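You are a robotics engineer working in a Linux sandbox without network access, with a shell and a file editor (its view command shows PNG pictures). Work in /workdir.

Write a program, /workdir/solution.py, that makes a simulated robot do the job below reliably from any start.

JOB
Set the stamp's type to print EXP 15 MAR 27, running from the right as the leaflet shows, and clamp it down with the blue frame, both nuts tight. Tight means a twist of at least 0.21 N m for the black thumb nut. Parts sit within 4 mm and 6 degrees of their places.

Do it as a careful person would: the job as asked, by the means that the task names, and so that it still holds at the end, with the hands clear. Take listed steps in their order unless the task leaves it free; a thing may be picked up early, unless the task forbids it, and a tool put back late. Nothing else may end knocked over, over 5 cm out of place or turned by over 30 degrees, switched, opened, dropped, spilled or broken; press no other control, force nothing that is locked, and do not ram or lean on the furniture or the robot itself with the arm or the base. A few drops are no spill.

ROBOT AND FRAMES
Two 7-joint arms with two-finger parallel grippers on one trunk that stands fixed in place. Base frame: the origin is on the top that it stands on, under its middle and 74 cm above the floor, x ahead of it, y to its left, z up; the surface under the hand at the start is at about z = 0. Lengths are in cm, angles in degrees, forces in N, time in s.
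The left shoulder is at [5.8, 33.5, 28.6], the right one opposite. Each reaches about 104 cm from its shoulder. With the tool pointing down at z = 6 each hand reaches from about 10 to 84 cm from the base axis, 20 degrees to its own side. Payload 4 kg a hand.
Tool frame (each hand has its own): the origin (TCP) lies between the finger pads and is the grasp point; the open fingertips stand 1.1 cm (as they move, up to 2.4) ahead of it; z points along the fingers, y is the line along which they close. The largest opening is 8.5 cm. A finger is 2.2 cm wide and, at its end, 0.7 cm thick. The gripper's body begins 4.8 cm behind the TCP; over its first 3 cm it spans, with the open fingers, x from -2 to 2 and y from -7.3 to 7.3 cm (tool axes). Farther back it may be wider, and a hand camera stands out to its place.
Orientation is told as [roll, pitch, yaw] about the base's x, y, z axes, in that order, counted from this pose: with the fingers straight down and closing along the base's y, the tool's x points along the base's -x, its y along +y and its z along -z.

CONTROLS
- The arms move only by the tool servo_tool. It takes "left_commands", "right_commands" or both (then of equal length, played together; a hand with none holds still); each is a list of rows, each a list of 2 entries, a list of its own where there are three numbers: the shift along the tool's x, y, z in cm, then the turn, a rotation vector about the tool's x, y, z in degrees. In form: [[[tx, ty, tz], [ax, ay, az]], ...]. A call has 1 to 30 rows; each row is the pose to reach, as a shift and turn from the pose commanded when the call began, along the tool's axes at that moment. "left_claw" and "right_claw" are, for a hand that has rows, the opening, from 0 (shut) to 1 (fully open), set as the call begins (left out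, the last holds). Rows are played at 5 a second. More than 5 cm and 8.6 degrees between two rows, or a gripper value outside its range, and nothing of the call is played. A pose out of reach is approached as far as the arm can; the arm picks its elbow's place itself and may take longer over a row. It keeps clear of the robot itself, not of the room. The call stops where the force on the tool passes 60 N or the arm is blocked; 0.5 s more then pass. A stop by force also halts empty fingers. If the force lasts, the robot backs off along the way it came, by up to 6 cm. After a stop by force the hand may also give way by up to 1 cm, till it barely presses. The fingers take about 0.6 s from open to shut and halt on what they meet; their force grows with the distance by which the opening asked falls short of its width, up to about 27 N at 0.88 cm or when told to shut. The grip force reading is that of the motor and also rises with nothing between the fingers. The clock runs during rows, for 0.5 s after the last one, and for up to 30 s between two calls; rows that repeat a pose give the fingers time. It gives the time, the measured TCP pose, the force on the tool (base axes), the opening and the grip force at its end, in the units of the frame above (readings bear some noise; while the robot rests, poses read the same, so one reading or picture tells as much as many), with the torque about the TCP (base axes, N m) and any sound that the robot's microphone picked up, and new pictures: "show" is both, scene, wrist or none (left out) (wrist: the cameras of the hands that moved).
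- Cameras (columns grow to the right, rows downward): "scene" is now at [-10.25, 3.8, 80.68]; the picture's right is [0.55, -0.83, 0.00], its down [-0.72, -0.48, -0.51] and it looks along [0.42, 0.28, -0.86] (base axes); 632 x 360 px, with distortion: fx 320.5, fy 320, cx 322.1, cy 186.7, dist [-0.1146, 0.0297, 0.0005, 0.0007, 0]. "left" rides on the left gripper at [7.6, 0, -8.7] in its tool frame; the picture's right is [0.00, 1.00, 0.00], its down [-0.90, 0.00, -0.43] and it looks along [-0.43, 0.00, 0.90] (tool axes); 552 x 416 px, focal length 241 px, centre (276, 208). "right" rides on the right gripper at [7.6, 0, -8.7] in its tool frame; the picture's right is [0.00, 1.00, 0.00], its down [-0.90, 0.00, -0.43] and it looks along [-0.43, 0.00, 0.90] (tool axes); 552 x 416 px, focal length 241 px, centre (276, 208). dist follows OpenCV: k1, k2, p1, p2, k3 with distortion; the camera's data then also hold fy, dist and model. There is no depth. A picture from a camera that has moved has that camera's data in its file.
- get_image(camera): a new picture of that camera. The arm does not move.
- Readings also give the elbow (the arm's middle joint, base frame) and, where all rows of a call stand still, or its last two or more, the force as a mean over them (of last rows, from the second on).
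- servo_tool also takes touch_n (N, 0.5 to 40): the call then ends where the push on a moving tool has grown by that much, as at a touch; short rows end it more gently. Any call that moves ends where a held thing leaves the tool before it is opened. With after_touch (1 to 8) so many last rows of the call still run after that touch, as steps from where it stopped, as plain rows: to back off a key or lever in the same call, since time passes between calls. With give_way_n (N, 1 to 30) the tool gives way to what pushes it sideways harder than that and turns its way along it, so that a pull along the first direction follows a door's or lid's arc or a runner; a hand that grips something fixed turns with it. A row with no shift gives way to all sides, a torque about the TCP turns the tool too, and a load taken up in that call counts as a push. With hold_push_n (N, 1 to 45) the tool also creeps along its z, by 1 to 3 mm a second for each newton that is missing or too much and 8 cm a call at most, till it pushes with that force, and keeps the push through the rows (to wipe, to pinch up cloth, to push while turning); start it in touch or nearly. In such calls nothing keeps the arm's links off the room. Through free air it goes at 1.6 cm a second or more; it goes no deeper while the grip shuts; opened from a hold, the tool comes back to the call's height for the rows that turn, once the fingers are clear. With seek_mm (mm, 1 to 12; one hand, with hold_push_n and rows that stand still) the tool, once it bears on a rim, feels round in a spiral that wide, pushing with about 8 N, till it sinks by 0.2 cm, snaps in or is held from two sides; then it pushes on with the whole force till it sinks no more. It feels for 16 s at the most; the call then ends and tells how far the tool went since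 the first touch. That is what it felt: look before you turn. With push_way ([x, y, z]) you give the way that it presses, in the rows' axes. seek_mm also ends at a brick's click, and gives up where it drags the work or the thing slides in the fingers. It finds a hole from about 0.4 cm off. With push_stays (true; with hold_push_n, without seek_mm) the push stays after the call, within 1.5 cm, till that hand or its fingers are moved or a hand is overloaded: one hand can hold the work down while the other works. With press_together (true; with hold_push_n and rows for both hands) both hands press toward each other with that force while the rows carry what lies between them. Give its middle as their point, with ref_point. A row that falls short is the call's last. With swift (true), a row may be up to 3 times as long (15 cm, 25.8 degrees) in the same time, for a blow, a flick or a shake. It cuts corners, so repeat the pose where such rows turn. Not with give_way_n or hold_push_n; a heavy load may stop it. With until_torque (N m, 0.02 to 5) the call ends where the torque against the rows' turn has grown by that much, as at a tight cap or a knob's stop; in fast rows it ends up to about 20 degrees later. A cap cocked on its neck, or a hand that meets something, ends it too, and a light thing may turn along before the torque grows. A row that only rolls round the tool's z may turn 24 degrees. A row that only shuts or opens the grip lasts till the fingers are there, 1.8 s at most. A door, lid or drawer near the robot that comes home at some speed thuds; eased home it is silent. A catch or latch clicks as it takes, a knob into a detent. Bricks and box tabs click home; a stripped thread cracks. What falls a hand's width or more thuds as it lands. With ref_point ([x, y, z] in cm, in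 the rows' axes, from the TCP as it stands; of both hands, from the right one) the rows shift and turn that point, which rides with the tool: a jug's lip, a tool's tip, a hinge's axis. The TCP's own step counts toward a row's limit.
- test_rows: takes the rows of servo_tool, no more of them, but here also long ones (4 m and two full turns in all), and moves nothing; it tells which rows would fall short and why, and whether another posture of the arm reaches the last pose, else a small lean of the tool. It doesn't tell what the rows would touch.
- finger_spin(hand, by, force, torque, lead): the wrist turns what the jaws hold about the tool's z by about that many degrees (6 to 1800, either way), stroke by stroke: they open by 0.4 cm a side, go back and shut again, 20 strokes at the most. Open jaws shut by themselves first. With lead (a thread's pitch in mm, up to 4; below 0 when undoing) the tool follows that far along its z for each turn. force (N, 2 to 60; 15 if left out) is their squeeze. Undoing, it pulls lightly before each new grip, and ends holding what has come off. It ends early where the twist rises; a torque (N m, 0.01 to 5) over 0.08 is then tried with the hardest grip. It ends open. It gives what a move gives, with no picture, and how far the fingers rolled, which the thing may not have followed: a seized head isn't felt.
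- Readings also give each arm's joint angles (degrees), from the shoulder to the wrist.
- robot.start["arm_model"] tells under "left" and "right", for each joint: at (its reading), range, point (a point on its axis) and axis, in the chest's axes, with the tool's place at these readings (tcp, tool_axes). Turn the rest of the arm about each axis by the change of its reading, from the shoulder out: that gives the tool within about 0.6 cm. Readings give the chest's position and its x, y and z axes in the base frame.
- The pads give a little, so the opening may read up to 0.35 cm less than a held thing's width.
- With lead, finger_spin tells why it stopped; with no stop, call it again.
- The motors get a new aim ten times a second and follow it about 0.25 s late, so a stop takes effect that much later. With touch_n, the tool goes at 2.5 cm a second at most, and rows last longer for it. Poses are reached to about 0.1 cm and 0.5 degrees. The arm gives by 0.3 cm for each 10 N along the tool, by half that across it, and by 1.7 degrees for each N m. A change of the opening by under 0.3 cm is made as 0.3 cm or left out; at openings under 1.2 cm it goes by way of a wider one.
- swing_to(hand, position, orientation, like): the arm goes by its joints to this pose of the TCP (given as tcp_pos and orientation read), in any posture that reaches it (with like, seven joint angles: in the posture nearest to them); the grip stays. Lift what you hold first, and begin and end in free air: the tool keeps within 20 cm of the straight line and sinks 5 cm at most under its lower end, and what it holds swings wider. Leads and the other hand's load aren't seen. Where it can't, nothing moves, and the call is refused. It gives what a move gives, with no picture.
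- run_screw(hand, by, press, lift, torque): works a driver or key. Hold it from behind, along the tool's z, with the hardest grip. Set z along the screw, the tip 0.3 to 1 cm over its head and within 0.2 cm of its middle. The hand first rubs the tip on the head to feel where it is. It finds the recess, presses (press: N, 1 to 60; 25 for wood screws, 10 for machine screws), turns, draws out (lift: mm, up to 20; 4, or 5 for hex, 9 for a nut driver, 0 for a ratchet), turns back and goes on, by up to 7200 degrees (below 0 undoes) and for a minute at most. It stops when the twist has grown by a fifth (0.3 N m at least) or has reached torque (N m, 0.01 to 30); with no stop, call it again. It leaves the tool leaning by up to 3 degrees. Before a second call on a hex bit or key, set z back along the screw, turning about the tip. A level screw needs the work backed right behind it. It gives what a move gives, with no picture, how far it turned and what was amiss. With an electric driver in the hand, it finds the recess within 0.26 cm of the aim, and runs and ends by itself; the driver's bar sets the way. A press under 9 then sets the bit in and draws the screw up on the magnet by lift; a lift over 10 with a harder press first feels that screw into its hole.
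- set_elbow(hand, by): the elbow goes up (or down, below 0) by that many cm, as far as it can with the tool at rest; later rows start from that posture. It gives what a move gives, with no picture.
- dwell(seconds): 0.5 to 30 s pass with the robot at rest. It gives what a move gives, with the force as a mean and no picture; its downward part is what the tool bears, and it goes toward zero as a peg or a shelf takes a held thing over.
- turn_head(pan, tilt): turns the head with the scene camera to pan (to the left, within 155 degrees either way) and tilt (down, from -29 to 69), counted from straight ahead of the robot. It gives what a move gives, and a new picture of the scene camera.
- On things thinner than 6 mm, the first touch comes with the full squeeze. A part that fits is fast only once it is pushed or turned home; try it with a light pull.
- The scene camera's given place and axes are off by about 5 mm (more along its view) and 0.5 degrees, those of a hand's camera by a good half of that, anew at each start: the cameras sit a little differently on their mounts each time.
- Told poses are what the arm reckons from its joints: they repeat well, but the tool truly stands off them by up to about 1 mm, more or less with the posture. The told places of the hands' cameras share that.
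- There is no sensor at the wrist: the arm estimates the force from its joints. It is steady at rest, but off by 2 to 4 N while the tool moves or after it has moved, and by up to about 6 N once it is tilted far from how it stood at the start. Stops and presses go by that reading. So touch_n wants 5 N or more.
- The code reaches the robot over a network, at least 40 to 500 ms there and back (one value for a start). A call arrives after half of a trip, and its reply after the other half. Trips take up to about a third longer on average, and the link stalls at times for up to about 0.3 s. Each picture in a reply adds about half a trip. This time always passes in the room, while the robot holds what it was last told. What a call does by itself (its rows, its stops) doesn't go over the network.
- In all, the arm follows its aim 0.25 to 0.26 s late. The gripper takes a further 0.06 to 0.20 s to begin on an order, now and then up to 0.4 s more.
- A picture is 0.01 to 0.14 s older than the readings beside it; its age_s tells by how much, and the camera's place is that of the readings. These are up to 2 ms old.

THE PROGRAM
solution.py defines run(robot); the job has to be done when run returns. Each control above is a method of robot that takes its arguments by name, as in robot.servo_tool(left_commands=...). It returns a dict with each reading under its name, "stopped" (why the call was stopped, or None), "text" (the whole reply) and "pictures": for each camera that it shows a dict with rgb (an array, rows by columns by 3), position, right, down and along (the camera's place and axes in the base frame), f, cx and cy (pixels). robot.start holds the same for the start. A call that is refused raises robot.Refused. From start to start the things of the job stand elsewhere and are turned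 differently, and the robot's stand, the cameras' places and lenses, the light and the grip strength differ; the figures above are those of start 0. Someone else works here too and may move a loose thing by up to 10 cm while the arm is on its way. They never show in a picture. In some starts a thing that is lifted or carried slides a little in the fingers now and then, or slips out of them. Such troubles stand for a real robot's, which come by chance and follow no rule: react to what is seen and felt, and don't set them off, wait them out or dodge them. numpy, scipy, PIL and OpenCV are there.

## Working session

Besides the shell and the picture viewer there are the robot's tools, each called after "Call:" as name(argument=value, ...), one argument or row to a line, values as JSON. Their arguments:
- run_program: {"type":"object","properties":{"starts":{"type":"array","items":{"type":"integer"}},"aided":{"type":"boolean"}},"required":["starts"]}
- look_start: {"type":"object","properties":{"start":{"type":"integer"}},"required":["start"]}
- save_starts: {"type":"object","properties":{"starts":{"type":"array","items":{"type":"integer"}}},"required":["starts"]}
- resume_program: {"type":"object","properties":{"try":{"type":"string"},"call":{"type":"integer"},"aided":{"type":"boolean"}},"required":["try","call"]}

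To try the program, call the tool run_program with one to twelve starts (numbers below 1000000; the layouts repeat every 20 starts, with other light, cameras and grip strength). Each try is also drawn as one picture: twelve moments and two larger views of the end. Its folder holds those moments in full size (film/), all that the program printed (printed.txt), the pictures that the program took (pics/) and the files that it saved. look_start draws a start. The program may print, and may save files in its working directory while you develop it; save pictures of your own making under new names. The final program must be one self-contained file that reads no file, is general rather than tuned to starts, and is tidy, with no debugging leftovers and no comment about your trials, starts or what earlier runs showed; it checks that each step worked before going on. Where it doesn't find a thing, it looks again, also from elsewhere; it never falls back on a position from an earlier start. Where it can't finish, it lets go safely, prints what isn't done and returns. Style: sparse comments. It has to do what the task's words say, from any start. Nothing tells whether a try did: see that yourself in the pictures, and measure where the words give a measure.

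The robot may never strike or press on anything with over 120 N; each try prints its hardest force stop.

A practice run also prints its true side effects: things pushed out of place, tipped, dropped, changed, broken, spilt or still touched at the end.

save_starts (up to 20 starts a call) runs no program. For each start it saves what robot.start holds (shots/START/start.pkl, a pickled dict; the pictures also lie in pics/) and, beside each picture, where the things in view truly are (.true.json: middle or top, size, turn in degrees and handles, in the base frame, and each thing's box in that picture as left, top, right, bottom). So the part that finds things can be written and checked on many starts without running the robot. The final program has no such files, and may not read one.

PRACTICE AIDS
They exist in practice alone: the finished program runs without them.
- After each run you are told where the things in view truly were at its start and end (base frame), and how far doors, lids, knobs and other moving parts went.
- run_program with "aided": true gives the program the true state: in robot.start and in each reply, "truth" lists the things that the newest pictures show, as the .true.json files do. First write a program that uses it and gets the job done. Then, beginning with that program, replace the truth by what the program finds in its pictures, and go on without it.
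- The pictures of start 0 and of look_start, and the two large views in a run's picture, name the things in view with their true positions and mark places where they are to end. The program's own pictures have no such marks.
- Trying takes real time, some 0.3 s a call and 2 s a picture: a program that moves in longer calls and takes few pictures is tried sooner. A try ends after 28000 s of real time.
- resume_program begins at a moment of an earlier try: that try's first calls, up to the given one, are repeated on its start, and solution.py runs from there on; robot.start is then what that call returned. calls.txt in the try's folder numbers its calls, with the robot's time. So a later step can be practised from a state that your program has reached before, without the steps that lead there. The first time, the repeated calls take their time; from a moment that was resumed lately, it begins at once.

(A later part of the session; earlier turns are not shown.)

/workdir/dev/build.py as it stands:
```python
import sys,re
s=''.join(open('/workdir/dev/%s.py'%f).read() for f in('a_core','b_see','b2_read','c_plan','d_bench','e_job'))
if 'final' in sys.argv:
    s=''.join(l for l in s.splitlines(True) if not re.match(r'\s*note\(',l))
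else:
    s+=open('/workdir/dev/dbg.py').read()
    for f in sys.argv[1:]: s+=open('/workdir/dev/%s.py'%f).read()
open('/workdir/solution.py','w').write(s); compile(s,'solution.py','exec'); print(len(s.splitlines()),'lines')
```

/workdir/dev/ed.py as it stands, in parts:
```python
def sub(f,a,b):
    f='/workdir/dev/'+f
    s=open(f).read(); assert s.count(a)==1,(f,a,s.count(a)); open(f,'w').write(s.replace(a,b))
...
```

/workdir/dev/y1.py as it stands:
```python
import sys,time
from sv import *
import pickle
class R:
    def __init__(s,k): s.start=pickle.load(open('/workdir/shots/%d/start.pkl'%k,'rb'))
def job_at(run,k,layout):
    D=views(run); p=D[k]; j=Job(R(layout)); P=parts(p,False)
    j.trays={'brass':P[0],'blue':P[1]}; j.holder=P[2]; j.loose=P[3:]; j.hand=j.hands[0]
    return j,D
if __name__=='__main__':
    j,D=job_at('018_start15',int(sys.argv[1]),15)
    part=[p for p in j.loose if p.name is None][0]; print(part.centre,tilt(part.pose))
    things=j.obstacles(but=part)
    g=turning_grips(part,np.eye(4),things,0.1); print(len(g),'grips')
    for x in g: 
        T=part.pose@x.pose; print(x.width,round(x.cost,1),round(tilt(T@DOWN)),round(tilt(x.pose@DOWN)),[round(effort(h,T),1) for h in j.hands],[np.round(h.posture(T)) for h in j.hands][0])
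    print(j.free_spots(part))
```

```bash
cd /workdir/dev; cat e_job.py
```

```text
# ---------------------------------------------------------------- the job

LINE = [('EXP', WORD), ('blank', BLANK), ('1', DIGIT), ('5', DIGIT), ('MAR', WORD), ('2', DIGIT), ('7', DIGIT)]
TWISTS = (0.35, 0.29, 0.25, 0.23)  # N m; from what a strong grip reaches down to just over the 0.21 that is tight


class Job(Bench):
    def __init__(self, robot):
        super().__init__(robot)
        self.held = self.grip = None  # the held part keeps the pose that it was taken from
        self.staged, self.falls, self.misses = [], [], []

    def reach_for(self, part, ways):
        """Hovers over the part with the first plan that the arm can follow."""
        tried = []
        for plan in ways:
            hand, take, put = plan.hand, part.pose @ plan.grip.pose, plan.goal @ plan.grip.pose
            if like_any(hand, take, tried):
                continue
            note('plan', part.name, hand.name, 'lean', tilt(take @ DOWN), tilt(put @ DOWN), 'width', plan.grip.width, plan.opening, 'cost', plan.grip.cost)
            route = [take, lifted(part, plan.grip), lifted(part.at(plan.goal), plan.grip), put]
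            if self.travel(hand, over(take, max(TRAVEL, take[2, 3] + 3)), plan.opening) and hand.can_follow(route):
                return plan
            tried.append((hand, take))
            if len(tried) > 6:
                break
        return None

    def take(self, part, plan):
        seen = self.confirm(self.look(), part)
        self.loose.remove(part)
        self.clue = part.centre
        if seen is None:
            raise Mishap
        if seen.name != part.name or gap(seen.pose, part.pose) > 0.6 or angle(seen.pose, part.pose) > 12:
            self.admit(seen)
            self.clue = None
            raise Mishap
        self.pick_up(seen, plan, 0.6)

    def pick_up(self, part, plan, tolerance):
        hand, take = plan.hand, part.pose @ plan.grip.pose
        near, last = over(take, take[2, 3] + 2.6), over(take, take[2, 3] + 0.5)
        if not (hand.move(near, speed=8) and hand.trim(near)) or hand.feel(last, force=8, speed=2.5):
            raise Mishap
        hand.trim(last)
        if hand.feel(raised(take, -0.1 * (part.shape is FRAME)), force=8, speed=1.5) and gap(hand.pose, take) > 0.3:
            raise Mishap
        along, _, deep = (inv(take) @ hand.pose)[:3, 3]
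        hand.grip(0)
        note('gripped', hand.opening, plan.grip.width, along, deep)
        if abs(hand.opening - plan.grip.width) > tolerance:
            hand.grip(plan.opening)
            raise Mishap
        self.held, self.grip = part, plan.grip._replace(pose=plan.grip.pose @ shift(along, 0, deep), width=hand.opening)
        self.misses.clear()
        self.carry(lifted(part, self.grip), speed=8)

    def check_hold(self):
        if self.hand.opening < max(0.2, self.grip.width - 0.5) or 'left the tool' in (self.hand.stopped or ''):
            note('SLIP', self.held.name, self.in_hand().centre)
            self.clue, self.held = self.in_hand().centre, None
            self.falls.append(self.clue)
            raise Mishap

    def in_hand(self):
        return self.held.at(self.hand.pose @ inv(self.grip.pose))

    def carry(self, *poses, speed=15.0):
        arrived = self.hand.move(*poses, speed=speed)
        self.check_hold()
        if not arrived:
            raise Mishap

    def lower(self, goal, start):
        """Lowers the held part from that height over the goal till it bears; tells how high it then still is."""
        hand, end = self.hand, goal @ self.grip.pose
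        self.carry(raised(end, start), speed=8)
        hand.trim(raised(end, start))
        self.check_hold()
        if start < 2 or not hand.feel(raised(end, 1.6), force=8, speed=2.0):
            hand.feel(raised(end, 0.03), force=7, speed=1.0)
        self.check_hold()
        note('lowered', self.held.name, (inv(goal) @ self.in_hand().pose)[:3, 3], hand.force)
        return hand.pose[2, 3] - end[2, 3]

    def let_go(self):
        """Opens the fingers and lifts them off; gives the part as it was left."""
        part, self.held = self.in_hand(), None
        self.hand.grip(self.grip.width + 1.6)
        self.hand.move(over(self.hand.aim, max(TRAVEL + 0.5, self.hand.aim[2, 3] + 3)), speed=8)
        self.clue = part.centre
        return part

    def set_down(self, goal):
        start = self.in_hand()
        self.carry(lifted(start, self.grip), lifted(start.at(goal), self.grip))
        self.lower(goal, 2.5)
        part = self.let_go()
        seen = self.confirm(self.look(), part.at(goal))
        if seen is None or seen.name is None or (part.shape is FRAME and tilt(goal) > 1):
            return False
        self.admit(seen)
        self.clue = None
        return True

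    def withdraw(self):
        """Puts a held part back where it came from, and lifts the hand clear."""
        try:
            if self.held:
                self.set_down(self.held.pose)
        except Mishap:
            if self.held:
                self.hand.feel(raised(self.hand.aim, -self.in_hand().centre[2]), force=8, speed=2.0)
                self.let_go()
        if self.hand and not self.hand.parked and self.hand.aim[2, 3] < TRAVEL:
            self.hand.move(over(self.hand.aim, TRAVEL + 0.5), speed=8)

    def free_spots(self, part):
        """Roomy spots on the bare table, each with a cost."""
        low, high = sorted(tray.centre[1] for tray in self.trays.values())
        grid = np.array([(x, y, 0.5) for x in range(14, 40, 2) for y in np.arange(low, high, 2)])
        room = np.min([thing.distance(grid) for thing in self.obstacles(but=part)], axis=0)
        costs = 2 * np.maximum(0, 7 - room) + 0.05 * np.linalg.norm(grid - part.centre, axis=1) + 0.15 * np.abs(grid[:, 1])
        spots = []
        for k in np.argsort(costs):
            if room[k] > 3 and len(spots) < 10 and all(np.linalg.norm(grid[k] - spot) > 5 for spot, _ in spots):
                spots.append((grid[k] * [1, 1, 0], costs[k]))
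        return spots

    def staging_goals(self, part, attitude, spots, things):
        """Poses in that attitude on the spots; one that isn't upright is not used twice."""
        shape, used = part.shape, self.staged if tilt(attitude) > 1 and part.shape is not FRAME else []
        goals = [(shape.standing(turn(z=yaw) @ attitude, spot), cost) for spot, cost in spots for yaw in range(0, 360, 30)]
        return [(goal, cost) for goal, cost in goals
                if clearance(part.at(raised(goal, 0.5)).outline, things) > 0.45
                and not any(gap(goal, pose) < 8 and angle(goal, pose) < 40 for pose in used)]

    def onward_goals(self, part, attitude, goals, things):
        """Those of the goals that are upright, or from which the part can be turned further that way."""
        if tilt(attitude) < 1:
            return goals
        shape = part.shape
        further = shape.rests[:1] if tilt(attitude) < 150 else shape.rests[1:-1]
        onward = [grip for rest in further for grip in turning_grips(part.at(shape.standing(attitude, (0, 0, 0))), rest, [], 0.1)
                  if tilt(rest @ grip.pose @ DOWN) < 55]

        def handy(T, width):
            return (min(effort(hand, T) for hand in self.hands) < 2.5
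                    and all(finger_room(shift(x, y) @ T, width, things, 0.1) > 1 for x, y in product((0.7, -0.7), repeat=2)))

        return [(goal, cost) for goal, cost in goals if any(handy(goal @ grip.pose, grip.width) for grip in onward[:12])]

    def restaging_plans(self, part):
        """Ways to bring the part to a free spot: upright in one go, else a step nearer to that, else as it lies."""
        shape, things, spots = part.shape, self.obstacles(but=part), self.free_spots(part)
        if shape is FRAME:
            for attitude, grips in rescue_grips(part):
                yield from plans(self.hands, self.hand, part, grips, self.staging_goals(part, attitude, spots, things), things)
            return
        lying = [rest @ turn(z=yaw) for rest in shape.rests[1:] for yaw in ((0, 180) if tilt(rest) < 150 else (0,))]
        lying.sort(key=lambda attitude: (tilt(attitude) > 150, -attitude[2, :3] @ part.pose[2, :3]))
        choices = [(shape.rests[0], True)]
        if tilt(part.pose) > 30:
            choices += [(attitude, True) for attitude in lying] + [(lying[0], False)]
        for margin, (attitude, onward) in product((0.1, -0.15, -0.35), choices):
            if grips := turning_grips(part, attitude, things, margin):
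                goals = self.staging_goals(part, attitude, spots, things)
                goals = self.onward_goals(part, attitude, goals, things) if onward else goals
                yield from plans(self.hands, self.hand, part, grips, goals, things, margin)

    def snatch(self, shape, point):
        """Shuts the fingers round the point, just over the known things, and sets what they catch on bare table."""
        level = shift(*point[:2]) @ turn(z=bearing(self.holder.pose[:3, 0]))
        sweep = apply(level, list(product(np.linspace(-2.5, 2.5, 9), np.linspace(-1.1, 1.1, 5), [2.5])))
        part, things = Part(shape, raised(level, max(floors_under(sweep, self.things())))), self.obstacles()
        note('snatch', part.pose[:3, 3])
        grips = [grip_at(shift(z=0.45) @ turn(z=yaw), 4.4, 0) for yaw in (90, -90)]
        goals = self.staging_goals(part, np.eye(4), self.free_spots(part), things)
        if plan := self.reach_for(part, plans(self.hands, self.hand, part, grips, goals, things)):
            self.pick_up(part, plan, 3.5)
            self.set_down(plan.goal)

    def drag(self, part):
        """Presses the shut fingertips on a part that no grip suits, and draws it to where the fingers get round it."""
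        heading = bearing((part if part.shape is FRAME else self.holder).pose[:3, 0])
        things, level = self.obstacles(), shift(*part.centre[:2]) @ turn(z=heading)
        along, across, _ = level[:3, :3].T
        options = list(product(self.hands, presses(part, across)))
        hand, T = min(options, key=lambda option: effort(*option) + 100 * (not finger_room(option[1], 0, things, 0.1)))
        outline = part.outline
        least = min(0, clearance(outline, things)) - 0.25
        moves = [k * way for way, most in ((across, 4), (-across, 4), (along, 8), (-along, 8)) for k in range(1, most + 1)
                 if all(clearance(outline + step * way, things) > least for step in range(1, k + 1))]
        moves = [move for move in moves if finger_room(shift(*move) @ T, 0, things, 0.1) and effort(hand, shift(*move) @ T) < np.inf]
        moves = [move for move in moves if abs(move @ across) > 2.5] or moves
        if part.shape is FRAME:
            sides = apply(level, [[(x, -2, 1), (x, 2, 1)] for x in range(-10, 11, 2)])
        else:
            sides = part.centre + [0, 0, 0.5] + 2.8 * np.array([[-along, along], [-across, across]])

        def gain(move):
            room = np.min([thing.distance(sides + move) for thing in things], axis=(0, 2)).clip(max=3.2)
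            return room.max() + room.mean() - 0.03 * np.linalg.norm(move)

        note('drag', T[:3, 3], moves and max(moves, key=gain))
        if moves and finger_room(T, 0, things, 0.1) and self.travel(hand, over(T, TRAVEL + 0.5), 0):
            if hand.move(raised(T, 2), speed=8) and hand.feel(raised(T, -1.4), force=6, speed=1.5):
                hand.play(hand.path(hand.aim, shift(*max(moves, key=gain)) @ hand.aim, 1.5, eased=False), hold_push_n=8)
                hand.aim = hand.pose
            self.withdraw()

    def deliver(self, shape, name, goals, finish):
        """Finds the part and takes it till `finish` succeeds with it, setting it up anew where it lies badly."""
        for _ in range(20):
            part, plan = self.find(shape.material, name), None
            missed = sum(np.linalg.norm((part.centre - miss)[:2]) < 2.5 for miss in self.misses)
            self.misses.append(part.centre)
            try:
                if missed % 3 < 2 and part.name == name and tilt(part.pose) < (30 if shape is FRAME else 8):
                    plan = self.reach_for(part, plans(self.hands, self.hand, part, top_grips(shape), goals(), self.obstacles(but=part)))
                if plan:
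                    self.take(part, plan)
                    if finish(plan.goal):
                        self.clue = None
                        return
                    self.withdraw()
                    if self.last_piece_upset(self.check_holder()):
                        return
                elif missed % 3 < 2 and (plan := self.reach_for(part, self.restaging_plans(part))):
                    self.take(part, plan)
                    self.staged.append(plan.goal)
                    self.set_down(plan.goal)
                else:
                    self.loose.remove(part)
                    self.clue = part.centre
                    if shape is FRAME or (missed > 2 and missed % 2):
                        self.drag(part)
                    elif missed:
                        self.snatch(part.shape, part.centre)
            except Mishap:
                note('mishap')
                self.withdraw()
                if shape.material == 'brass' and self.clue is not None and self.holder.distance(self.clue[None])[0] < 8:
                    self.uncover_line(self.check_holder(), shape)
        raise Failed('it went wrong too often')

    def uncover_line(self, view, shape):
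        """Lifts a fallen piece off the set type where it hides the lettering."""
        pieces_set = [part for part in self.fitted if part.shape in GLYPHS]
        hidden = [max(0, 0.75 - (read([view], part)[1] or 1)) for part in pieces_set]
        note('line', hidden)
        if max(hidden, default=0) > 0.2:
            try:
                self.snatch(shape, np.average([part.centre for part in pieces_set], axis=0, weights=hidden))
            except Mishap:
                self.withdraw()

    def last_piece_upset(self, view):
        """Strikes the piece that was set last from the line if it no longer stands there."""
        if not 0 < len(self.fitted) < len(LINE) or self.stands_set(view, self.fitted[-1]):
            return False
        self.clue = self.fitted.pop().centre
        return True

    def check_holder(self):
        """Looks at the holder from above, and finds it anew if it has been moved."""
        view = self.view_of(self.holder.centre, 21.0)
        if view is None or not self.measure_holder(view):
            self.find_holder(self.overview())
            view = self.look()
        return view

    def bring_over(self, goal, aside=(0, 0)):
        """Carries the held part over its goal, or beside it, and measures the holder; gives the goal as it then is."""
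        local = inv(self.holder.pose) @ goal
        self.carry(lifted(self.held.at(shift(*aside[:2]) @ goal), self.grip))
        view = self.look()
        self.check_hold()
        if not self.measure_holder(view, [self.in_hand()]):
            self.withdraw()
            self.check_holder()
            raise Mishap
        return self.holder.pose @ local, view

    def off_by(self, goal, x, y):
        return shift(*(self.holder.pose[:3, :3] @ [x, y, 0])) @ goal

    def seat(self, goal, play, start, within):
        """Lowers the held part into a close fit, each time where that is likeliest after what has blocked it."""
        spots = np.array(list(product(np.arange(-0.45, 0.46, 0.03), repeat=2)))
        odds = (1 + np.square(spots / 0.17).sum(axis=1)) ** -3

        def fits(offset):
            return np.exp(-np.linalg.norm((spots - offset) / play, axis=1) ** 3)

        for _ in range(20):
            height = self.lower(self.off_by(goal, *max(spots, key=lambda spot: fits(spot) @ odds)), start)
            if height < within:
                return True
            odds *= 1 - 0.85 * fits(((self.in_hand().pose - goal)[:3, 3] @ self.holder.pose[:3, :3])[:2])
            start = min(start, height + 0.7)
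            self.carry(raised(self.hand.aim, 0.7), speed=8)
        return False

    def stands_set(self, view, part):
        """Whether the view shows this piece upright in its place in the slot."""
        seen, sure = read([view], part)
        if part.shape is BLANK or seen.name != part.name or (sure or 0) < 0.65:
            seen = self.confirm(view, part, least=0.6)
        return seen is not None and seen.name == part.name and gap(seen.pose, part.pose) < 0.5 and angle(seen.pose, part.pose) < 8

    def set_type(self, name, shape):
        width = shape.size[0]
        edge = SLOT_END - sum(part.shape.size[0] for part in self.fitted)
        place = shift(edge - width / 2, 0, SLOT_FLOOR)
        play = min(0.35, (edge - width + SLOT_END) / 2)

        def insert(goal):
            if not self.seat(self.bring_over(goal)[0], (0.2, 0.12), 3.3, 0.7):
                return False
            short = (inv(self.holder.pose @ place) @ self.in_hand().pose)[0, 3]
            self.hand.feel(self.off_by(raised(self.hand.aim, 0.05), 0.05 - short, 0), force=6, speed=0.6)
            self.let_go()
            view = self.look()
            self.measure_holder(view, [Part(shape, self.holder.pose @ place)])
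            part = Part(shape, self.holder.pose @ place, name)
            if done := self.stands_set(view, part):
                self.fitted.append(part)
            return done

        self.deliver(shape, name, lambda: [(self.holder.pose @ shift(x=-play) @ place, 0)], insert)

    def set_line(self):
        for _ in range(2 * len(LINE)):
            note('STEP type', LINE[len(self.fitted)][0])
            self.set_type(*LINE[len(self.fitted)])
            if len(self.fitted) == len(LINE):
                return
        raise Failed("the pieces don't stay set")

    def lay_frame(self):
        def lay(goal):
            across = self.holder.pose[:3, 1]
            goal, view = self.bring_over(goal, np.copysign(6, across @ (self.hand.pose - goal)[:3, 3]) * across)
            frame, support = fit_edges([view], self.in_hand(), (0.3, 0.1, 0.4, 2, 3, 0.5), (8, 5, 3, 2, 1.5))
            note('frame in hand', (inv(self.in_hand().pose) @ frame.pose)[:3, 3], rotvec(inv(self.in_hand().pose) @ frame.pose), support)
            if support > 0.5:
                self.grip = self.grip._replace(pose=inv(frame.pose) @ self.hand.pose)
            self.carry(lifted(self.held.at(goal), self.grip))
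            if not self.seat(goal, (0.12, 0.1), 2.1, 0.45):
                return False
            self.let_go()
            self.fitted.append(Part(FRAME, self.holder.pose @ shift(z=FRAME_SEAT), 'frame'))
            if not self.frame_seated(self.check_holder()):
                self.fitted.pop()
                return False
            return True

        place = shift(z=FRAME_SEAT + 0.6)
        self.deliver(FRAME, 'frame', lambda: [(self.holder.pose @ place, 0), (self.holder.pose @ place @ turn(z=180), 10)], lay)

    def frame_seated(self, view):
        """Whether the frame shows on its seat rather than with an end held up."""
        frame = self.fitted[len(LINE)]
        patches = [Patch(view, 'blue', frame.centre, FRAME.radius + 2, self.things(but=frame))]
        ends = list(product((0, 1.1, 2.2), repeat=2))
        agree = [overlap(patches, frame.at(frame.pose @ shift(z=(a + b) / 2) @ turn(y=bearing([2 * STUD, a - b])))) for a, b in ends]
        note('frame seat', np.array(agree))
        return agree[0] > max(0.65, max(agree) - 0.02)

    def on_frame(self, view, part, others):
        """A patch of what hides the blue frame round the part."""
        patch = Patch(view, 'bare', part.centre, part.shape.radius + 1.0, others)
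        patch.weight *= cv2.erode(patch.cover(self.fitted[len(LINE)]), round_kernel(int(12 / (part.shape.radius + 0.4))))
        return [patch]

    def nut_height(self, view, x):
        """How high the nut on this stud stands; None if there is none."""
        others = [thing for thing in self.things() if thing.shape is not NUT]
        nuts = [Part(NUT, self.holder.pose @ shift(x, 0, z)) for z in (THREAD_START, NUT_SEAT, STUD_TOP - 0.2)]
        patches = self.on_frame(view, nuts[0], [])
        nuts += [fit_outline(patches, nut, (0.2, 0.2, 0.01, 0.01, 0.01, 0.01)) for nut in nuts[:2]]
        fits = [settle([view], patches, nut, (0.08, 0.08, 0.4, 0.01, 0.01, 0.01), others) for nut in nuts]
        nut, merit = max(fits, key=lambda fit: fit[1] - 0.2 * np.linalg.norm((fit[0].centre - nuts[0].centre)[:2]))
        note('nut height', (inv(self.holder.pose) @ nut.pose)[:3, 3], merit)
        return (inv(self.holder.pose) @ nut.pose)[2, 3] if merit > 0.65 else None

    def stud_offset(self, view, x):
        """How far this stud shows from where the holder's pose puts it."""
        stud = Part(STUD_END, self.holder.pose @ shift(x))
        patches = self.on_frame(view, stud, [self.in_hand()])
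        seen = fit_outline(patches, stud, (0.2, 0.2, 0.01, 0.01, 0.01, 0.01), rounds=8)
        note('stud', seen.centre, seen.centre - stud.centre, overlap(patches, seen))
        return (seen.centre - stud.centre) * (overlap(patches, seen) > 0.42 and gap(seen.pose, stud.pose) < 0.5)

    def start_nut(self, x):
        def put_on(goal):
            goal, view = self.bring_over(goal, -2.2 * (goal @ self.grip.pose)[:3, 0])
            goal = shift(*self.stud_offset(view, x)) @ goal
            self.carry(lifted(self.held.at(goal), self.grip), speed=8)
            if not self.seat(goal, (0.11, 0.11), 1.6, 0.6):
                return False
            nut = self.let_go()
            view = self.look()
            self.measure_holder(view, [nut])
            height = self.nut_height(view, x)
            if height is None or height > THREAD_START + 0.5:
                return False
            self.fitted.append(Part(NUT, self.holder.pose @ shift(x, 0, THREAD_START), 'nut'))
            return True

        place = shift(x, 0, THREAD_START)
        self.deliver(NUT, 'nut', lambda: [(self.holder.pose @ place @ turn(z=yaw), 0) for yaw in range(0, 360, 30)], put_on)

    def straddle_nut(self, x, tried):
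        """Hovers over the nut on this stud, with the tool along it, and tells how high the nut stands."""
        for _ in range(2):
            options = []
            for hand, yaw in product(self.hands, range(0, 360, 30)):
                T = self.holder.pose @ shift(x, 0, TRAVEL + 0.5) @ turn(z=yaw) @ DOWN
                if clearance(apply(raised(T, -3.3), hand_points(4.2)), self.limits) > 0.5:
                    cost = effort(hand, raised(T, -3.3)) + 3 * (hand is not self.hand) + 5 * like_any(hand, T, tried)
                    options.append((cost, hand, T))
            for cost, hand, T in sorted(options, key=lambda option: option[0])[:8]:
                if cost < np.inf and self.travel(hand, T, 4.2) and hand.can_follow([raised(T, -3.4)]):
                    view = self.look()
                    if self.measure_holder(view):
                        return self.nut_height(view, x)
                    tried.append((hand, T))
                    break
            self.check_holder()
        raise Failed('no hand gets over the nut')

    def spin(self, degrees, torque):
        """Turns the nut between the fingers on; tells whether the twist rose to that torque."""
        hand = self.hand
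        hand.read(self.robot.finger_spin(hand=hand.name, by=degrees, force=15, torque=torque, lead=1.0))
        hand.aim = hand.pose
        return 'twist' in (hand.stopped or '')

    def run_down(self, x, height):
        """Spins the straddled nut down its thread and twists it; tells whether the twist rose enough."""
        hand = self.hand
        for _ in range(4):
            at = shift(*apply(self.holder.pose, [x, 0, max(height, NUT_SEAT + 0.15) + 0.4 + tip_length(2.75)]))
            at = at @ turn(z=bearing(hand.pose[:3, 0])) @ DOWN
            if hand.feel(at, force=10, speed=2.5) and gap(hand.pose, at) > 0.5:
                return False
            hand.trim(at)
            if self.spin(1800, 0.2):
                self.spin(60, TWISTS[0])
                return any(self.spin(60, torque) for torque in TWISTS)
            if hand.stopped:
                return False
            height -= 0.22
        return False

    def tighten(self, x):
        twisted, tried = False, []
        for _ in range(7):
            height = self.straddle_nut(x, tried)
            if height is None or twisted:
                tried.append((self.hand, self.hand.aim))
            if height is None:
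                self.clue, twisted = self.fitted.pop().centre, False
                self.start_nut(x)
            elif twisted and height < NUT_SEAT + 0.4:
                return
            else:
                twisted = self.run_down(x, min(height, THREAD_START))
                self.hand.move(raised(self.hand.aim, TRAVEL + 0.5 - self.hand.aim[2, 3]), speed=8)
        raise Failed("the nut doesn't come down tight")

    def restore_spares(self):
        """Stands spare type that a falling part has knocked about back in its place."""
        for name, home in list(self.homes.items()):
            shape = next((shape for shape in GLYPHS if name in GLYPHS[shape]), None)
            if shape and (name, shape) not in LINE and any(np.linalg.norm((fall - home[:3, 3])[:2]) < 12 for fall in self.falls):
                self.clue = home[:3, 3]
                part = self.find('brass', name)
                if part.name != name or gap(part.pose, home) > 3.5 or angle(part.pose, home) > 22:
                    self.deliver(shape, name, lambda: [(home, 0)], self.set_down)

    def check_stamp(self):
        view = self.check_holder()
        if not self.frame_seated(view):
            raise Failed("the frame doesn't lie flat")
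        for part in self.fitted[:len(LINE)]:
            seen, sure = read([view], part)
            note('read', part.name, seen.name, sure)
            if seen.name not in (part.name, None) or angle(seen.pose, part.pose) > 90:
                raise Failed(f"the place of the type {part.name} reads wrong")

    def steps(self):
        yield 'finding the things', self.survey
        yield 'setting the type', self.set_line
        yield 'laying the frame on', self.lay_frame
        for side, x in (('right', STUD), ('left', -STUD)):
            yield f'putting the {side} nut on', partial(self.start_nut, x)
            yield f'tightening the {side} nut', partial(self.tighten, x)
        yield 'checking the stamp', self.check_stamp
        yield 'tidying the spare type', self.restore_spares


def run(robot):
    job = Job(robot)
    steps = list(job.steps())
    try:
        while steps:
            note('STEP', steps[0][0])
            steps[0][1]()
            steps.pop(0)
        print('Done: the type is set for EXP 15 MAR 27 and clamped, both nuts tight.')
    except (Failed, robot.Refused) as reason:
        print(f'Stopped at {steps[0][0]}: {reason}. Not done: ' + ', '.join(label for label, _ in steps) + '.')
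        job.withdraw()
    for hand in job.hands:
        hand.park()
```

```bash
cd /workdir/dev; cat d_bench.py; cat z16.py; cat z17.py
```

```text
# ---------------------------------------------------------------- knowing the table

def obstacle(solid):
    return Part(Shape([solid]), np.eye(4))


class Bench:
    """What is known of the things on the table, and the looks that keep it up to date."""

    def __init__(self, robot):
        self.robot = robot
        self.hands = [Hand(robot, 'left'), Hand(robot, 'right')]
        self.hand = None
        self.body = [obstacle(disc(7, 0, 80))] + [obstacle(disc(6, 0, 34) + hand.shoulder * [1, 1, 0]) for hand in self.hands]
        self.limits, self.trays, self.homes = [], {}, {}
        self.holder, self.fitted, self.loose = None, [], []
        self.clue = None

    def things(self, but=None):
        known = [*self.trays.values(), self.holder, *self.fitted, *self.loose]
        return [thing for thing in known if thing is not None and thing is not but]

    def obstacles(self, but=None):
        return self.things(but) + self.body + self.limits

    def in_bounds(self, point):
        return 4 < point[0] < 60 and all(limit.distance(point[None] * [1, 1, 0])[0] > 0 for limit in self.limits + self.body)

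    def hand_view(self, hand, reply):
        picture = reply['pictures'][hand.name]
        if hand.mount is None or (hand.mount_support < 0.78 and hand.opening > 8.4):
            mount, support = calibrated_mount(picture, inv(hand.pose) @ told_camera(picture))
            if support >= hand.mount_support:
                hand.mount, hand.mount_support = mount, support
        return View(picture, hand.pose @ hand.mount, hand.pose, hand.opening)

    def look(self):
        return self.hand_view(self.hand, self.hand.look())

    def overview(self, pan=0, down=66):
        for hand in self.hands:
            hand.park()
        picture = self.robot.turn_head(pan=pan, tilt=down)['pictures']['scene']
        return View(picture, told_camera(picture))

    def travel(self, hand, goal, opening):
        """Takes the empty hand over everything to the goal."""
        for other in self.hands:
            if other is not hand:
                other.park()
        self.hand = hand
        way = [over(hand.aim, TRAVEL), goal]
        if hand.parked or not hand.can_follow(way):
            if not hand.parked:
                hand.move(raised(hand.aim, max(0.1, 20 - hand.aim[2, 3])))
            way = [goal]
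            if not (hand.swing(raised(goal, max(0, 20 - goal[2, 3]))) and hand.can_follow(way)):
                return False
        return hand.move(*way, opening=opening)

    def view_of(self, point, distance=21.0, headings=range(0, 360, 30)):
        """A picture from a hand camera nearly above the point; None where neither hand gets there."""
        options = []
        for hand, heading, pitch, roll in product(self.hands, headings, (0, 10, -10, 20, -20, 32), (0, 12, -12, 24, -24)):
            T = shift(*point) @ turn(z=heading) @ turn(y=pitch) @ turn(x=roll) @ DOWN @ shift(0.2 * distance - 7.6, 0, 8.7 - distance)
            cost = hand.strain(T) + (abs(pitch - 5) + abs(roll)) / 5 + 3 * (hand is not self.hand)
            if cost < np.inf and T[2, 3] > TRAVEL:
                options.append((cost, hand, T))
        tried = []
        for _, hand, T in sorted(options, key=lambda option: option[0]):
            if len(tried) < 5 and not like_any(hand, T, tried) and clearance(apply(T, hand_points(8.5)), self.obstacles()) > 0.9:
                if self.travel(hand, T, 8.5):
                    return self.look()
                tried.append((hand, T))
        return None

    def views_round(self, point, distance, headings):
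        """Pictures of the point from up to three sides."""
        first = self.view_of(point, distance, headings)
        if first is None:
            return []
        views, hand, middle = [first], self.hand, self.hand.aim
        for side in (1, -1):
            for ahead, aside in ((4, 6), (0, 6), (-3, 5), (4, 3), (-4, 2)):
                T = middle @ shift(ahead, side * aside)
                T = raised(T, max(0, TRAVEL - T[2, 3]))
                free = hand.strain(T) < np.inf and clearance(apply(T, hand_points(8.5)), self.obstacles()) > 0.9
                if free and hand.can_follow([T]) and hand.move(T):
                    views.append(self.look())
                    break
        return views

    def chart(self, view):
        """Takes the trays, and the leaflet as a thing to keep off, from an overview."""
        blobs = [blob for blob in view.blobs(('brown', 'blue', 'brass'), 1.0, 150)
                 if 10 < blob.centre[0] < 42 and abs(blob.centre[1]) < 60 and blob.width > 9 and blob.length < 34]
        if len(blobs) < 2:
            return False
        blobs = sorted(blobs, key=lambda blob: -blob.area)[:2]
        type_tray, clamp_tray = sorted(blobs, key=lambda blob: blob.length / blob.width)
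        lane = np.stack(np.broadcast_arrays(np.arange(-10, 10.0), np.array([[2.5], [-2.5]]), 2.3), axis=2)
        left, right = view.sample(view.layers['blue'], apply(clamp_tray.pose, lane)).sum(axis=1)
        self.trays = {'brass': Part(TYPE_TRAY, type_tray.pose), 'blue': Part(CLAMP_TRAY, clamp_tray.pose @ turn(z=180 * (right > left)))}
        low, high = sorted(blob.centre[1] for blob in blobs)
        front = max(blob.outline[:, 0].max() for blob in blobs)
        prints = [blob.outline for blob in view.blobs(('red', 'blue'), 1.0, 0.5)
                  if front < blob.centre[0] < 75 and low - 15 < blob.centre[1] < high + 10]
        leaflet = np.vstack(prints or [(front + 7, low, 0), (front + 7, high, 0)])
        x, y0, y1 = leaflet[:, 0].min(), leaflet[:, 1].min(), leaflet[:, 1].max()
        self.limits = [obstacle(np.r_[box(x - 4.5, 80, y0 - 6, y1 + 6, -1, 0), box(x + 12, 80, y0 - 6, y1 + 6, 27, 28)]),
                       obstacle(box(61, 99, -99, 99, -1, 99)),
                       obstacle(box(-99, 99, high + 29, 99, -1, 99)), obstacle(box(-99, 99, -99, low - 29, -1, 99))]
        return True

    def survey(self):
        for hand in self.hands:
            self.hand_view(hand, self.robot.start)
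        for pan, down in ((0, 66), (0, 58), (25, 62), (-25, 62)):
            view = self.overview(pan, down)
            if self.chart(view):
                return self.find_holder(view)
        raise Failed("the two trays aren't to be seen")

    def measure_tray(self, view, material):
        tray = self.trays[material]
        if view.overlooks(tray.centre, 4):
            patch = Patch(view, 'brown', tray.centre, tray.shape.radius + 2, [])
            contents = patch.taken(np.maximum(view.layers['blue'], view.layers['brass']))
            patch.weight *= 1 - cv2.dilate(contents, round_kernel(3))
            fits = [fit_outline([patch], tray.at(tray.pose @ turn(z=yaw)), LEVEL, rounds=8) for yaw in (0, 90)]
            tray = max(fits, key=partial(overlap, [patch]))
            note('tray', material, tray.centre, bearing(tray.pose[:, 0]), overlap([patch], tray))
            if overlap([patch], tray) > 0.7:
                self.trays[material] = tray

    def framed(self):
        return any(part.shape is FRAME for part in self.fitted)

    def holder_shape(self):
        return CLAMPED if self.framed() else HOLDER

    def shift_holder(self, holder):
        for part in self.fitted:
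            part.pose = holder.pose @ inv(self.holder.pose) @ part.pose
        self.holder = Part(HOLDER, holder.pose)

    def measure_holder(self, view, held=()):
        """Takes the holder's exact pose from the view; tells whether it was near where it stood."""
        level = Part(self.holder_shape(), raised(self.holder.pose, -self.holder.pose[2, 3]))
        near, far = (fit_edges([view], level, (0.3, 0.3, 0.08, 0.01, 0.01, 1.5), reaches, [*self.fitted, *held])
                     for reaches in ((2.5, 2, 1.5), (6, 4, 3, 2, 1.5)))
        holder, support = far if far[1] > near[1] + 0.02 else near
        note('holder', holder.pose[:3, 3], bearing(holder.pose[:, 0]), support)
        return self.accept_holder(holder, support, 0.45)

    def accept_holder(self, holder, support, least):
        """Takes the fit if enough edges bear it out; fewer will do where the holder stood before."""
        unmoved = self.holder and gap(holder.pose, self.holder.pose) < 0.3 and angle(holder.pose, self.holder.pose) < 1.5
        if accepted := support > (0.35 if unmoved else least):
            self.shift_holder(holder)
        return accepted

    def find_holder(self, overview):
        strips = [blob for blob in overview.blobs(('red',), 1.2, 0.8) if self.in_bounds(blob.centre) and blob.length < 15]
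        strips.sort(key=lambda blob: -blob.length)
        first, second = (tray.centre for tray in self.trays.values())
        places = [blob.centre for blob in strips[:2]] + [first + (second - first) * share for share in (0.5, 0.7, 0.3)]
        for place in places * 2:
            view = self.view_of(place, 23.0)
            for strip in view.blobs(('red',), 1.2, 1.5) if view else ():
                if not self.in_bounds(strip.centre):
                    continue
                fits = []
                for yaw, along, across in product((0, 180), np.array([0, -1, 1]) * (12 - strip.length) / 2, (2.4, 2.9)):
                    holder = Part(self.holder_shape(), strip.pose @ turn(z=yaw) @ shift(along, across))
                    inside = [part.at(holder.pose @ inv(self.holder.pose) @ part.pose) for part in self.fitted]
                    fits.append(fit_edges([view], holder, (1, 1, 0.08, 0.01, 0.01, 4), (8, 5, 3, 2, 1.5), inside))
                holder, support = max(fits, key=lambda fit: fit[1])
                note('found holder', holder.pose[:3, 3], bearing(holder.pose[:, 0]), sorted(round(fit[1], 2) for fit in fits))
                if self.accept_holder(holder, support, 0.55):
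                    return
        raise Failed("the type holder isn't to be found")

    def confirm(self, view, part, least=0.7):
        """The part as the view shows it near its pose; None if it isn't there."""
        others = self.things(but=part)
        spread = np.multiply(LEVEL, [1] * 5 + [0.001 if part.shape is NUT else 1])
        patches = [Patch(view, part.shape.material, part.centre, part.shape.radius + 1.2, others)]
        fits = [settle([view], patches, start, spread, others) for start in (part, fit_outline(patches, part, spread))]
        seen, merit = max(fits, key=lambda fit: fit[1] + 0.25 * bool(fit[0].name))
        note('confirm', part.name, seen.name, seen.centre, seen.centre - part.centre, angle(seen.pose, part.pose), merit)
        return seen if merit > least and np.linalg.norm(seen.centre - part.centre) < 1.2 else None

    def admit(self, part):
        if part.shape in (FRAME, NUT):
            part.name = 'frame' if part.shape is FRAME else 'nut'
        if part.shape is FRAME and tilt(part.pose) > 90:
            part.pose = part.pose @ shift(z=0.5) @ turn(x=180)
        if part.shape is NUT and 1 < tilt(part.pose) < 179:
            part.pose = part.pose @ turn(z=bearing(part.pose[2, :2]))
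        self.loose = [known for known in self.loose if known.name != part.name or part.name in (None, 'nut')] + [part]
        if part.name and tilt(part.pose) < 5:
            self.homes.setdefault(part.name, part.pose)

    def perch(self, view, point):
        """The point, or where its line of sight first nears something higher that a part could lie on."""
        ray = point + np.outer(np.arange(4.0, -0.01, -0.1), (view.eye - point) / (view.eye[2] - point[2]))
        hits = np.flatnonzero(np.min([thing.distance(ray) for thing in self.things()], axis=0) < 0)
        return ray[max(0, hits[0] - 8)] if len(hits) else point

    def take_stock(self, view, material):
        """Checks the known parts of this material that the view shows, and adds the others."""
        shapes = SHAPES[material]
        for part in [part for part in self.loose if part.shape in shapes and view.overlooks(part.centre, 2)]:
            seen = self.confirm(view, part)
            self.loose.remove(part)
            if seen and seen.name == part.name:
                self.loose.append(seen)
        tried, doubtful = [], []
        least, most = (15, 150) if material == 'blue' else (1.2, 40)
        layers = ('hole', 'black') if material == 'black' else (material,)
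        for _ in range(16):
            known = [thing for thing in self.things() if thing.shape in shapes]
            blobs = [blob for layer in layers for blob in view.blobs((layer,), 1.8, least, known)
                     if blob.area < most and blob.width > 0.8 and self.in_bounds(blob.centre) and view.overlooks(blob.centre, 1.2)
                     and all(np.linalg.norm(blob.centre - point) > 0.6 for point in tried)]
            if not blobs:
                break
            blob = min(blobs, key=lambda blob: np.linalg.norm(blob.centre - view.eye))
            tried.append(blob.centre)
            blob.centre = self.perch(view, blob.centre)
            part, merit = recognise([view], shapes, blob.centre, self.things())
            note('blob', blob.centre, blob.area, part and (part.name, part.centre, bearing(part.pose[:, 0]), tilt(part.pose)), merit)
            # A frame that has left its place may lean, which a single picture doesn't tell.
            if merit > 0.96 and tilt(part.pose) < 1 and (part.name or material == 'black' or (material == 'blue' and 'frame' not in self.homes)):
                self.admit(part)
            elif merit > (0.25 if material == 'blue' else 0.5):
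                doubtful.append((merit, blob))
        return [blob for _, blob in sorted(doubtful, key=lambda item: -item[0])]

    def inspect(self, blob, material):
        """Takes a part's pose, however it lies, from several close views."""
        if any(thing.shape.material == material and thing.distance(blob.centre[None])[0] < 0.1 for thing in self.things()):
            return
        across = bearing(blob.pose[:, 1]) + np.array([0, 25, -25, 180, 155, 205])
        views = self.views_round(blob.centre, *((23.0, across) if material == 'blue' else (18.0, range(0, 360, 30))))
        part, merit = recognise(views, SHAPES[material], blob.centre, self.things())
        note('inspect', len(views), part and (part.name, part.centre, bearing(part.pose[:, 0]), tilt(part.pose)), merit)
        if merit > 0.62:
            self.admit(part)

    def places_to_look(self, material):
        """Points to look at for a missing part, the likeliest first, with the headings to look with."""
        anyhow = range(0, 360, 30)
        if self.clue is not None:
            clue, self.clue = self.clue, None
            yield np.r_[clue[:2], 2], anyhow
        tray = self.trays['brass' if material == 'brass' else 'blue']
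        across = bearing(tray.pose[:, 1]) + np.array([0, 180, 20, -20, 160, 200])
        for offset in (0, 5, -5):
            yield apply(tray.pose, [offset, 0, 2]), anyhow if material == 'brass' else across
        known = [thing for thing in self.things() if thing.shape.material == material]
        blobs = [blob for blob in self.overview().blobs((material,), 1.5, 1.0, known) if self.in_bounds(blob.centre)]
        for blob in sorted(blobs, key=lambda blob: abs(np.log(blob.area / (60 if material == 'blue' else 6))))[:5]:
            yield blob.centre, anyhow
        low, high = sorted(tray.centre[1] for tray in self.trays.values())
        for x, y in product((28, 17, 37), np.arange(low - 8, high + 16, 16)):
            yield np.array([x, y, 2.0]), anyhow

    def search(self, place, headings, material):
        view = self.view_of(place, 22.0, headings)
        if view is None:
            return []
        for tray in self.trays:
            self.measure_tray(view, tray)
        if material == 'black' and not self.framed():
            self.take_stock(view, 'blue')
        return self.take_stock(view, material)

    def known(self, material, name):
        """The loose part of that name, or else one that might be it."""
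        parts = [part for part in self.loose if part.shape.material == material and part.name in (name, None)]
        return min(parts, key=lambda part: (part.name is None, tilt(part.pose) > 5, part.centre[0]), default=None)

    def find(self, material, name):
        places = self.places_to_look(material)
        while self.clue is not None or not self.known(material, name):
            place = next(places, None)
            if place is None:
                raise Failed("it isn't to be found")
            for blob in self.search(*place, material)[:3]:
                if material == 'brass' or not self.known(material, name):
                    self.inspect(blob, material)
        part = self.known(material, name)
        # The blank and the frame look the same from both ends, so they take their way round from their neighbours.
        neighbour = {BLANK: self.homes.get('EXP'), FRAME: self.trays['blue'].pose}.get(part.shape)
        if neighbour is not None and part.pose[:3, 0] @ neighbour[:3, 0] < 0:
            part.pose = part.pose @ turn(z=180)
        return part


def like_any(hand, T, tried):
    return any(hand is other and angle(T, pose) < 10 and gap(T, pose) < 4 for other, pose in tried)
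# Monte Carlo of the rescue planner: z16.py seed count
from z4 import *
import re,collections
rng=np.random.default_rng(int(sys.argv[1])); B=[]
for run in ('027_start311','027_start302','027_start316','027_start309','027_start307','027_start303'):
    L=open('/workdir/runs/%s/log.txt'%run).read().split('\n')
    k=[int(m[1]) for l in L[:next(i for i,l in enumerate(L) if '* confirm' in l)] for m in [re.search(r'LOOK(\d+)',l)] if m][-1]
    D,j=setup(run); B.append((run,j,parts(D[k],False))); del D
def chain(j,part,name,n):
    edge = SLOT_END - sum(p.shape.size[0] for p in j.fitted); place=j.holder.pose@shift(edge-part.shape.size[0]/2-.2,0,SLOT_FLOOR); out=[]
    for step in range(8):
        j.loose.append(part)
        if tilt(part.pose)<8 and next(plans(j.hands,j.hand,part,top_grips(part.shape),[(place,0)],j.obstacles(but=part)),None): return True,out
        p=next(j.restaging_plans(part),None)
        j.loose.remove(part)
        if not p: return False,out
        j.hand=p.hand; j.staged.append(p.goal); part=part.at(p.goal); out.append(round(tilt(p.goal)))
    return False,out
for it in range(int(sys.argv[2])):
    run,j,P=B[rng.integers(len(B))]; n=rng.integers(7); name,shape=LINE[n]
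    j.trays={'brass':P[0],'blue':P[1]}; j.holder=P[2]; j.staged=[]; j.fitted=[]; e=SLOT_END
    for nm,s in LINE[:n]: j.fitted.append(Part(s,j.holder.pose@shift(e-s.size[0]/2,0,SLOT_FLOOR),nm)); e-=s.size[0]
    j.loose=[p for p in P[3:] if p.name not in [x for x,_ in LINE[:n+1]]]
    r=rng.integers(4); a=shape.rests[r]@turn(z=180*rng.integers(2)); where=rng.choice(['tray','tray','table'])
    for _ in range(999):
        if where=='tray': s=apply(P[0].pose,[rng.uniform(-9,9),rng.uniform(-9,9),.6])
        else: s=apply(P[2].pose,[rng.uniform(-17,12),rng.uniform(-8,8),0]); s[2]=0
        part=Part(shape,shape.standing(turn(z=rng.uniform(0,360))@a,s),name if r==0 else None)
        pts=apply(raised(part.pose,.12),shape.edges.reshape(-1,3))
        if clearance(pts,j.obstacles())>0.02 and all(part.distance(t.corners).min()>0 for t in j.things()) and min(t.distance(pts).min() for t in j.loose+[j.holder]+([P[0]] if where=='table' else []))<0.4: break
    u=rng.random(); j.hand=j.hands[int(u<.5)]
    if len(sys.argv)>3 and str(it) not in sys.argv[3:]: continue
    t=time.time(); ok,out=chain(j,part,name,n)
    print(sys.argv[1],it,'OK ' if ok else 'BAD',run[-3:],name,'rest',r,where,part.centre.round(1),out,'%.0fs'%(time.time()-t),flush=True)
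# Monte Carlo of the rescue planner: z16.py seed count
from z4 import *
import re,collections
rng=np.random.default_rng(int(sys.argv[1])); B=[]
for run in ('027_start311','027_start302','027_start316','027_start309','027_start307','027_start303'):
    L=open('/workdir/runs/%s/log.txt'%run).read().split('\n')
    k=[int(m[1]) for l in L[:next(i for i,l in enumerate(L) if '* confirm' in l)] for m in [re.search(r'LOOK(\d+)',l)] if m][-1]
    D,j=setup(run); B.append((run,j,parts(D[k],False))); del D
def chain(j,part,name,n):
    edge = SLOT_END - sum(p.shape.size[0] for p in j.fitted); place=j.holder.pose@shift(edge-part.shape.size[0]/2-.2,0,SLOT_FLOOR); out=[]
    for step in range(8):
        j.loose.append(part)
        if tilt(part.pose)<8 and next(plans(j.hands,j.hand,part,top_grips(part.shape),[(place,0)],j.obstacles(but=part)),None): return True,out
        p=next(j.restaging_plans(part),None)
        j.loose.remove(part)
        if not p: return False,out
        j.hand=p.hand; j.staged.append(p.goal); part=part.at(p.goal); out.append(round(tilt(p.goal)))
    return False,out
for it in range(int(sys.argv[2])):
    run,j,P=B[rng.integers(len(B))]; n=rng.integers(7); name,shape=LINE[n]
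    j.trays={'brass':P[0],'blue':P[1]}; j.holder=P[2]; j.staged=[]; j.fitted=[]; e=SLOT_END
    for nm,s in LINE[:n]: j.fitted.append(Part(s,j.holder.pose@shift(e-s.size[0]/2,0,SLOT_FLOOR),nm)); e-=s.size[0]
    j.loose=[p for p in P[3:] if p.name not in [x for x,_ in LINE[:n+1]]]
    r=rng.integers(4); a=shape.rests[r]@turn(z=180*rng.integers(2)); where=rng.choice(['tray','tray','table'])
    obs=j.things()
    def sep(part):
        pts=apply(part.pose,shape.edges.reshape(-1,3)); pts=np.r_[pts,part.corners]
        return min(clearance(pts,obs),min(part.distance(apply(t.pose,t.shape.edges.reshape(-1,3))).min() for t in obs if t.shape not in (TYPE_TRAY,CLAMP_TRAY)))
    for _ in range(999):
        t=obs[rng.choice([0,0,2,2,2,rng.integers(2,len(obs)),rng.integers(2,len(obs))])]
        e=apply(t.pose,t.shape.edges[rng.integers(len(t.shape.edges))].mean(0)); s=e+[*rng.uniform(-1.5,1.5,2),0]
        att=turn(z=rng.uniform(0,360))@turn(*(np.eye(3)[rng.integers(2)]*rng.uniform(10,50)*rng.choice([-1,1])))@a
        part=Part(shape,shape.standing(att,(*s[:2],4.5)),name)
        for st in (.5,.1,.02):
            while sep(part.at(raised(part.pose,-st)))>0: part=part.at(raised(part.pose,-st))
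        # stable-ish: contacts on both sides of the centre
        pts=np.r_[apply(part.pose,shape.edges.reshape(-1,3)),part.corners]
        c=pts[np.min([pts[:,2]]+[o.distance(pts) for o in obs],axis=0)<.1]
        q=np.vstack([apply(o.pose,o.shape.edges.reshape(-1,3)) for o in obs]); c=np.r_[c,q[part.distance(q)<.1]]
        d=(c-part.centre)[:,:2]
        if len(d)>1 and (d@d.T).min()<-.1 and np.ptp(c[:,2])>.4: break
    if tilt(part.pose)>50: part.name=None
    where='on'+str(obs.index(t))+' tilt %.0f'%tilt(part.pose)
    u=rng.random(); j.hand=j.hands[int(u<.5)]
    if len(sys.argv)>3 and str(it) not in sys.argv[3:]: continue
    t=time.time(); ok,out=chain(j,part,name,n)
    if not ok: j.travel=lambda *a:print('  travel'); print('  snatch',j.snatch(part.shape,part.centre)); j.drag(part)
    print(sys.argv[1],it,'OK ' if ok else 'BAD',run[-3:],name,'rest',r,where,part.centre.round(1),out,'%.0fs'%(time.time()-t),flush=True)
```

```bash
cd /workdir/dev; cat z4.py | head -30; python build.py; (timeout 500 python z16.py 11 40 > /tmp/a16.txt 2>&1 & timeout 500 python z17.py 12 30 > /tmp/a17.txt 2>&1; wait); grep -c OK /tmp/a16.txt /tmp/a17.txt; grep BAD /tmp/a16.txt /tmp/a17.txt
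```

```text
from y1 import *
def fr(x,y,z,yaw,roll,pitch=0): return Part(FRAME,shift(x,y,z)@turn(z=yaw)@turn(y=pitch)@turn(x=roll)@shift(z=-.25),'frame')
def setup(run):
    D=views(run); s=int(run.split('start')[1]); j=Job(R(s%20)); j.chart(V(D[2])); j.hand=j.hands[0]; return D,j
if __name__=='__main__':
  for run in sys.argv[1:]:
    D,j=setup(run); seen=[]
    # frames as they were inspected
    import re
    L=open('/workdir/runs/%s/log.txt'%run).read().split('\n'); k=0; cases=[]
    for l in L:
        m=re.search(r'LOOK(\d+)',l)
        if m: k=int(m[1])
        m=re.search(r'inspect (\d) \(None \[(.*)\] (\S+) (\S+)\) (\S+)',l)
        if m and float(m[5])>.62 and any(t[0]=='FRAME' for t in D[min(k+1,len(D)-1)]['things'])+1 and sum(t[0] in('WORD','DIGIT','BLANK') and t[1][2,3]>1.2 for t in D[k]['things'])>=7:
            c=np.array(m[2].split(),float)
            if all(np.linalg.norm(c-o)>.4 for o in seen): seen.append(c); cases.append((k,int(m[1]),c))
    for k,n,c in cases:
        P=parts(D[k],False); j.trays={'brass':P[0],'blue':P[1]}; j.holder=P[2]; j.fitted=P[3:10]; j.loose=[p for p in P[10:] if p.shape is not FRAME]
        part,merit=recognise([V(D[i]) for i in range(k-n+1,k+1)],[FRAME],c,j.things())
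        if part is None: continue
        j.admit(part); t=time.time()
        goals=[(j.holder.pose @ shift(z=FRAME_SEAT + 0.6) @ turn(z=yaw),0) for yaw in (0, 180)]
        a=next(plans(j.hands,j.hand,part,top_grips(FRAME),goals,j.obstacles(but=part)),None) if tilt(part.pose)<30 else None
        b=next(j.restaging_plans(part),None)
        f=lambda p:p and (p.hand.name,apply(p.grip.pose,[0,0,tip_length(p.grip.width)]).round(2),round(p.grip.width,1),p.goal[:2,3].round(0))
        print(run,k,part.centre.round(1),'roll %.0f pitch %.0f'%(np.degrees(np.arcsin(part.pose[2,1])),np.degrees(np.arcsin(part.pose[2,0]))),'%.2f'%merit,'| direct',f(a),'| rescue',f(b),'%.1fs'%(time.time()-t))
        if not a and not b:
            j.loose.remove(part); j.travel=lambda *a:False; j.drag(part)
1959 lines
/tmp/a16.txt:40
/tmp/a17.txt:29
/tmp/a17.txt:12 19 BAD 307 2 rest 3 on2 tilt 133 [21.3 -4.9  1.5] [] 6s
```

```bash
cd /workdir/dev; cat ed.py; python - <<'E'
from ed import sub
sub('c_plan.py' if 0 else 'e_job.py','product((0.1, -0.15, -0.35), choices)','product((0.1, -0.15), choices)')
E
python build.py; (timeout 500 python z16.py 11 40 > /tmp/b16.txt 2>&1 & timeout 500 python z17.py 12 30 > /tmp/b17.txt 2>&1; wait); grep -c OK /tmp/b16.txt /tmp/b17.txt; grep -B3 BAD /tmp/b16.txt /tmp/b17.txt
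```

```text
def sub(f,a,b):
    f='/workdir/dev/'+f
    s=open(f).read(); assert s.count(a)==1,(f,a,s.count(a)); open(f,'w').write(s.replace(a,b))
def between(f,a,b,new):
    f='/workdir/dev/'+f
    s=open(f).read(); assert s.count(a)==1,(f,a,s.count(a)); i=s.index(a); j=s.index(b,i+1) if b else len(s); open(f,'w').write(s[:i]+new+s[j:])
1959 lines
/tmp/b16.txt:40
/tmp/b17.txt:29
/tmp/b17.txt-  snatch None
/tmp/b17.txt-drag [21.276 -4.929  5.58 ] [-4.    -0.003 -0.   ]
/tmp/b17.txt-  travel
/tmp/b17.txt:12 19 BAD 307 2 rest 3 on2 tilt 133 [21.3 -4.9  1.5] [] 4s
```

```bash
cd /workdir/dev; cat f_resume.py | head -40; python build.py f_resume
```

```text
def _survey(self):
    for hand in self.hands:
        if hand.aim[2, 3] < 9: hand.move(raised(hand.aim, 4))
        hand.grip(8.5); hand.grip(8.5); self.hand_view(hand, hand.look())
    view = self.overview(); self.chart(view); self.find_holder(view)
    self.fitted.append(Part(WORD, self.holder.pose @ shift(5.05, 0, SLOT_FLOOR), 'EXP'))
    self.clue = apply(self.holder.pose, [-5, 0, 3])
def _line(self):
    self.set_type(*LINE[1]); raise Failed('test over')
Job.survey = _survey; Job.set_line = _line
1971 lines
```

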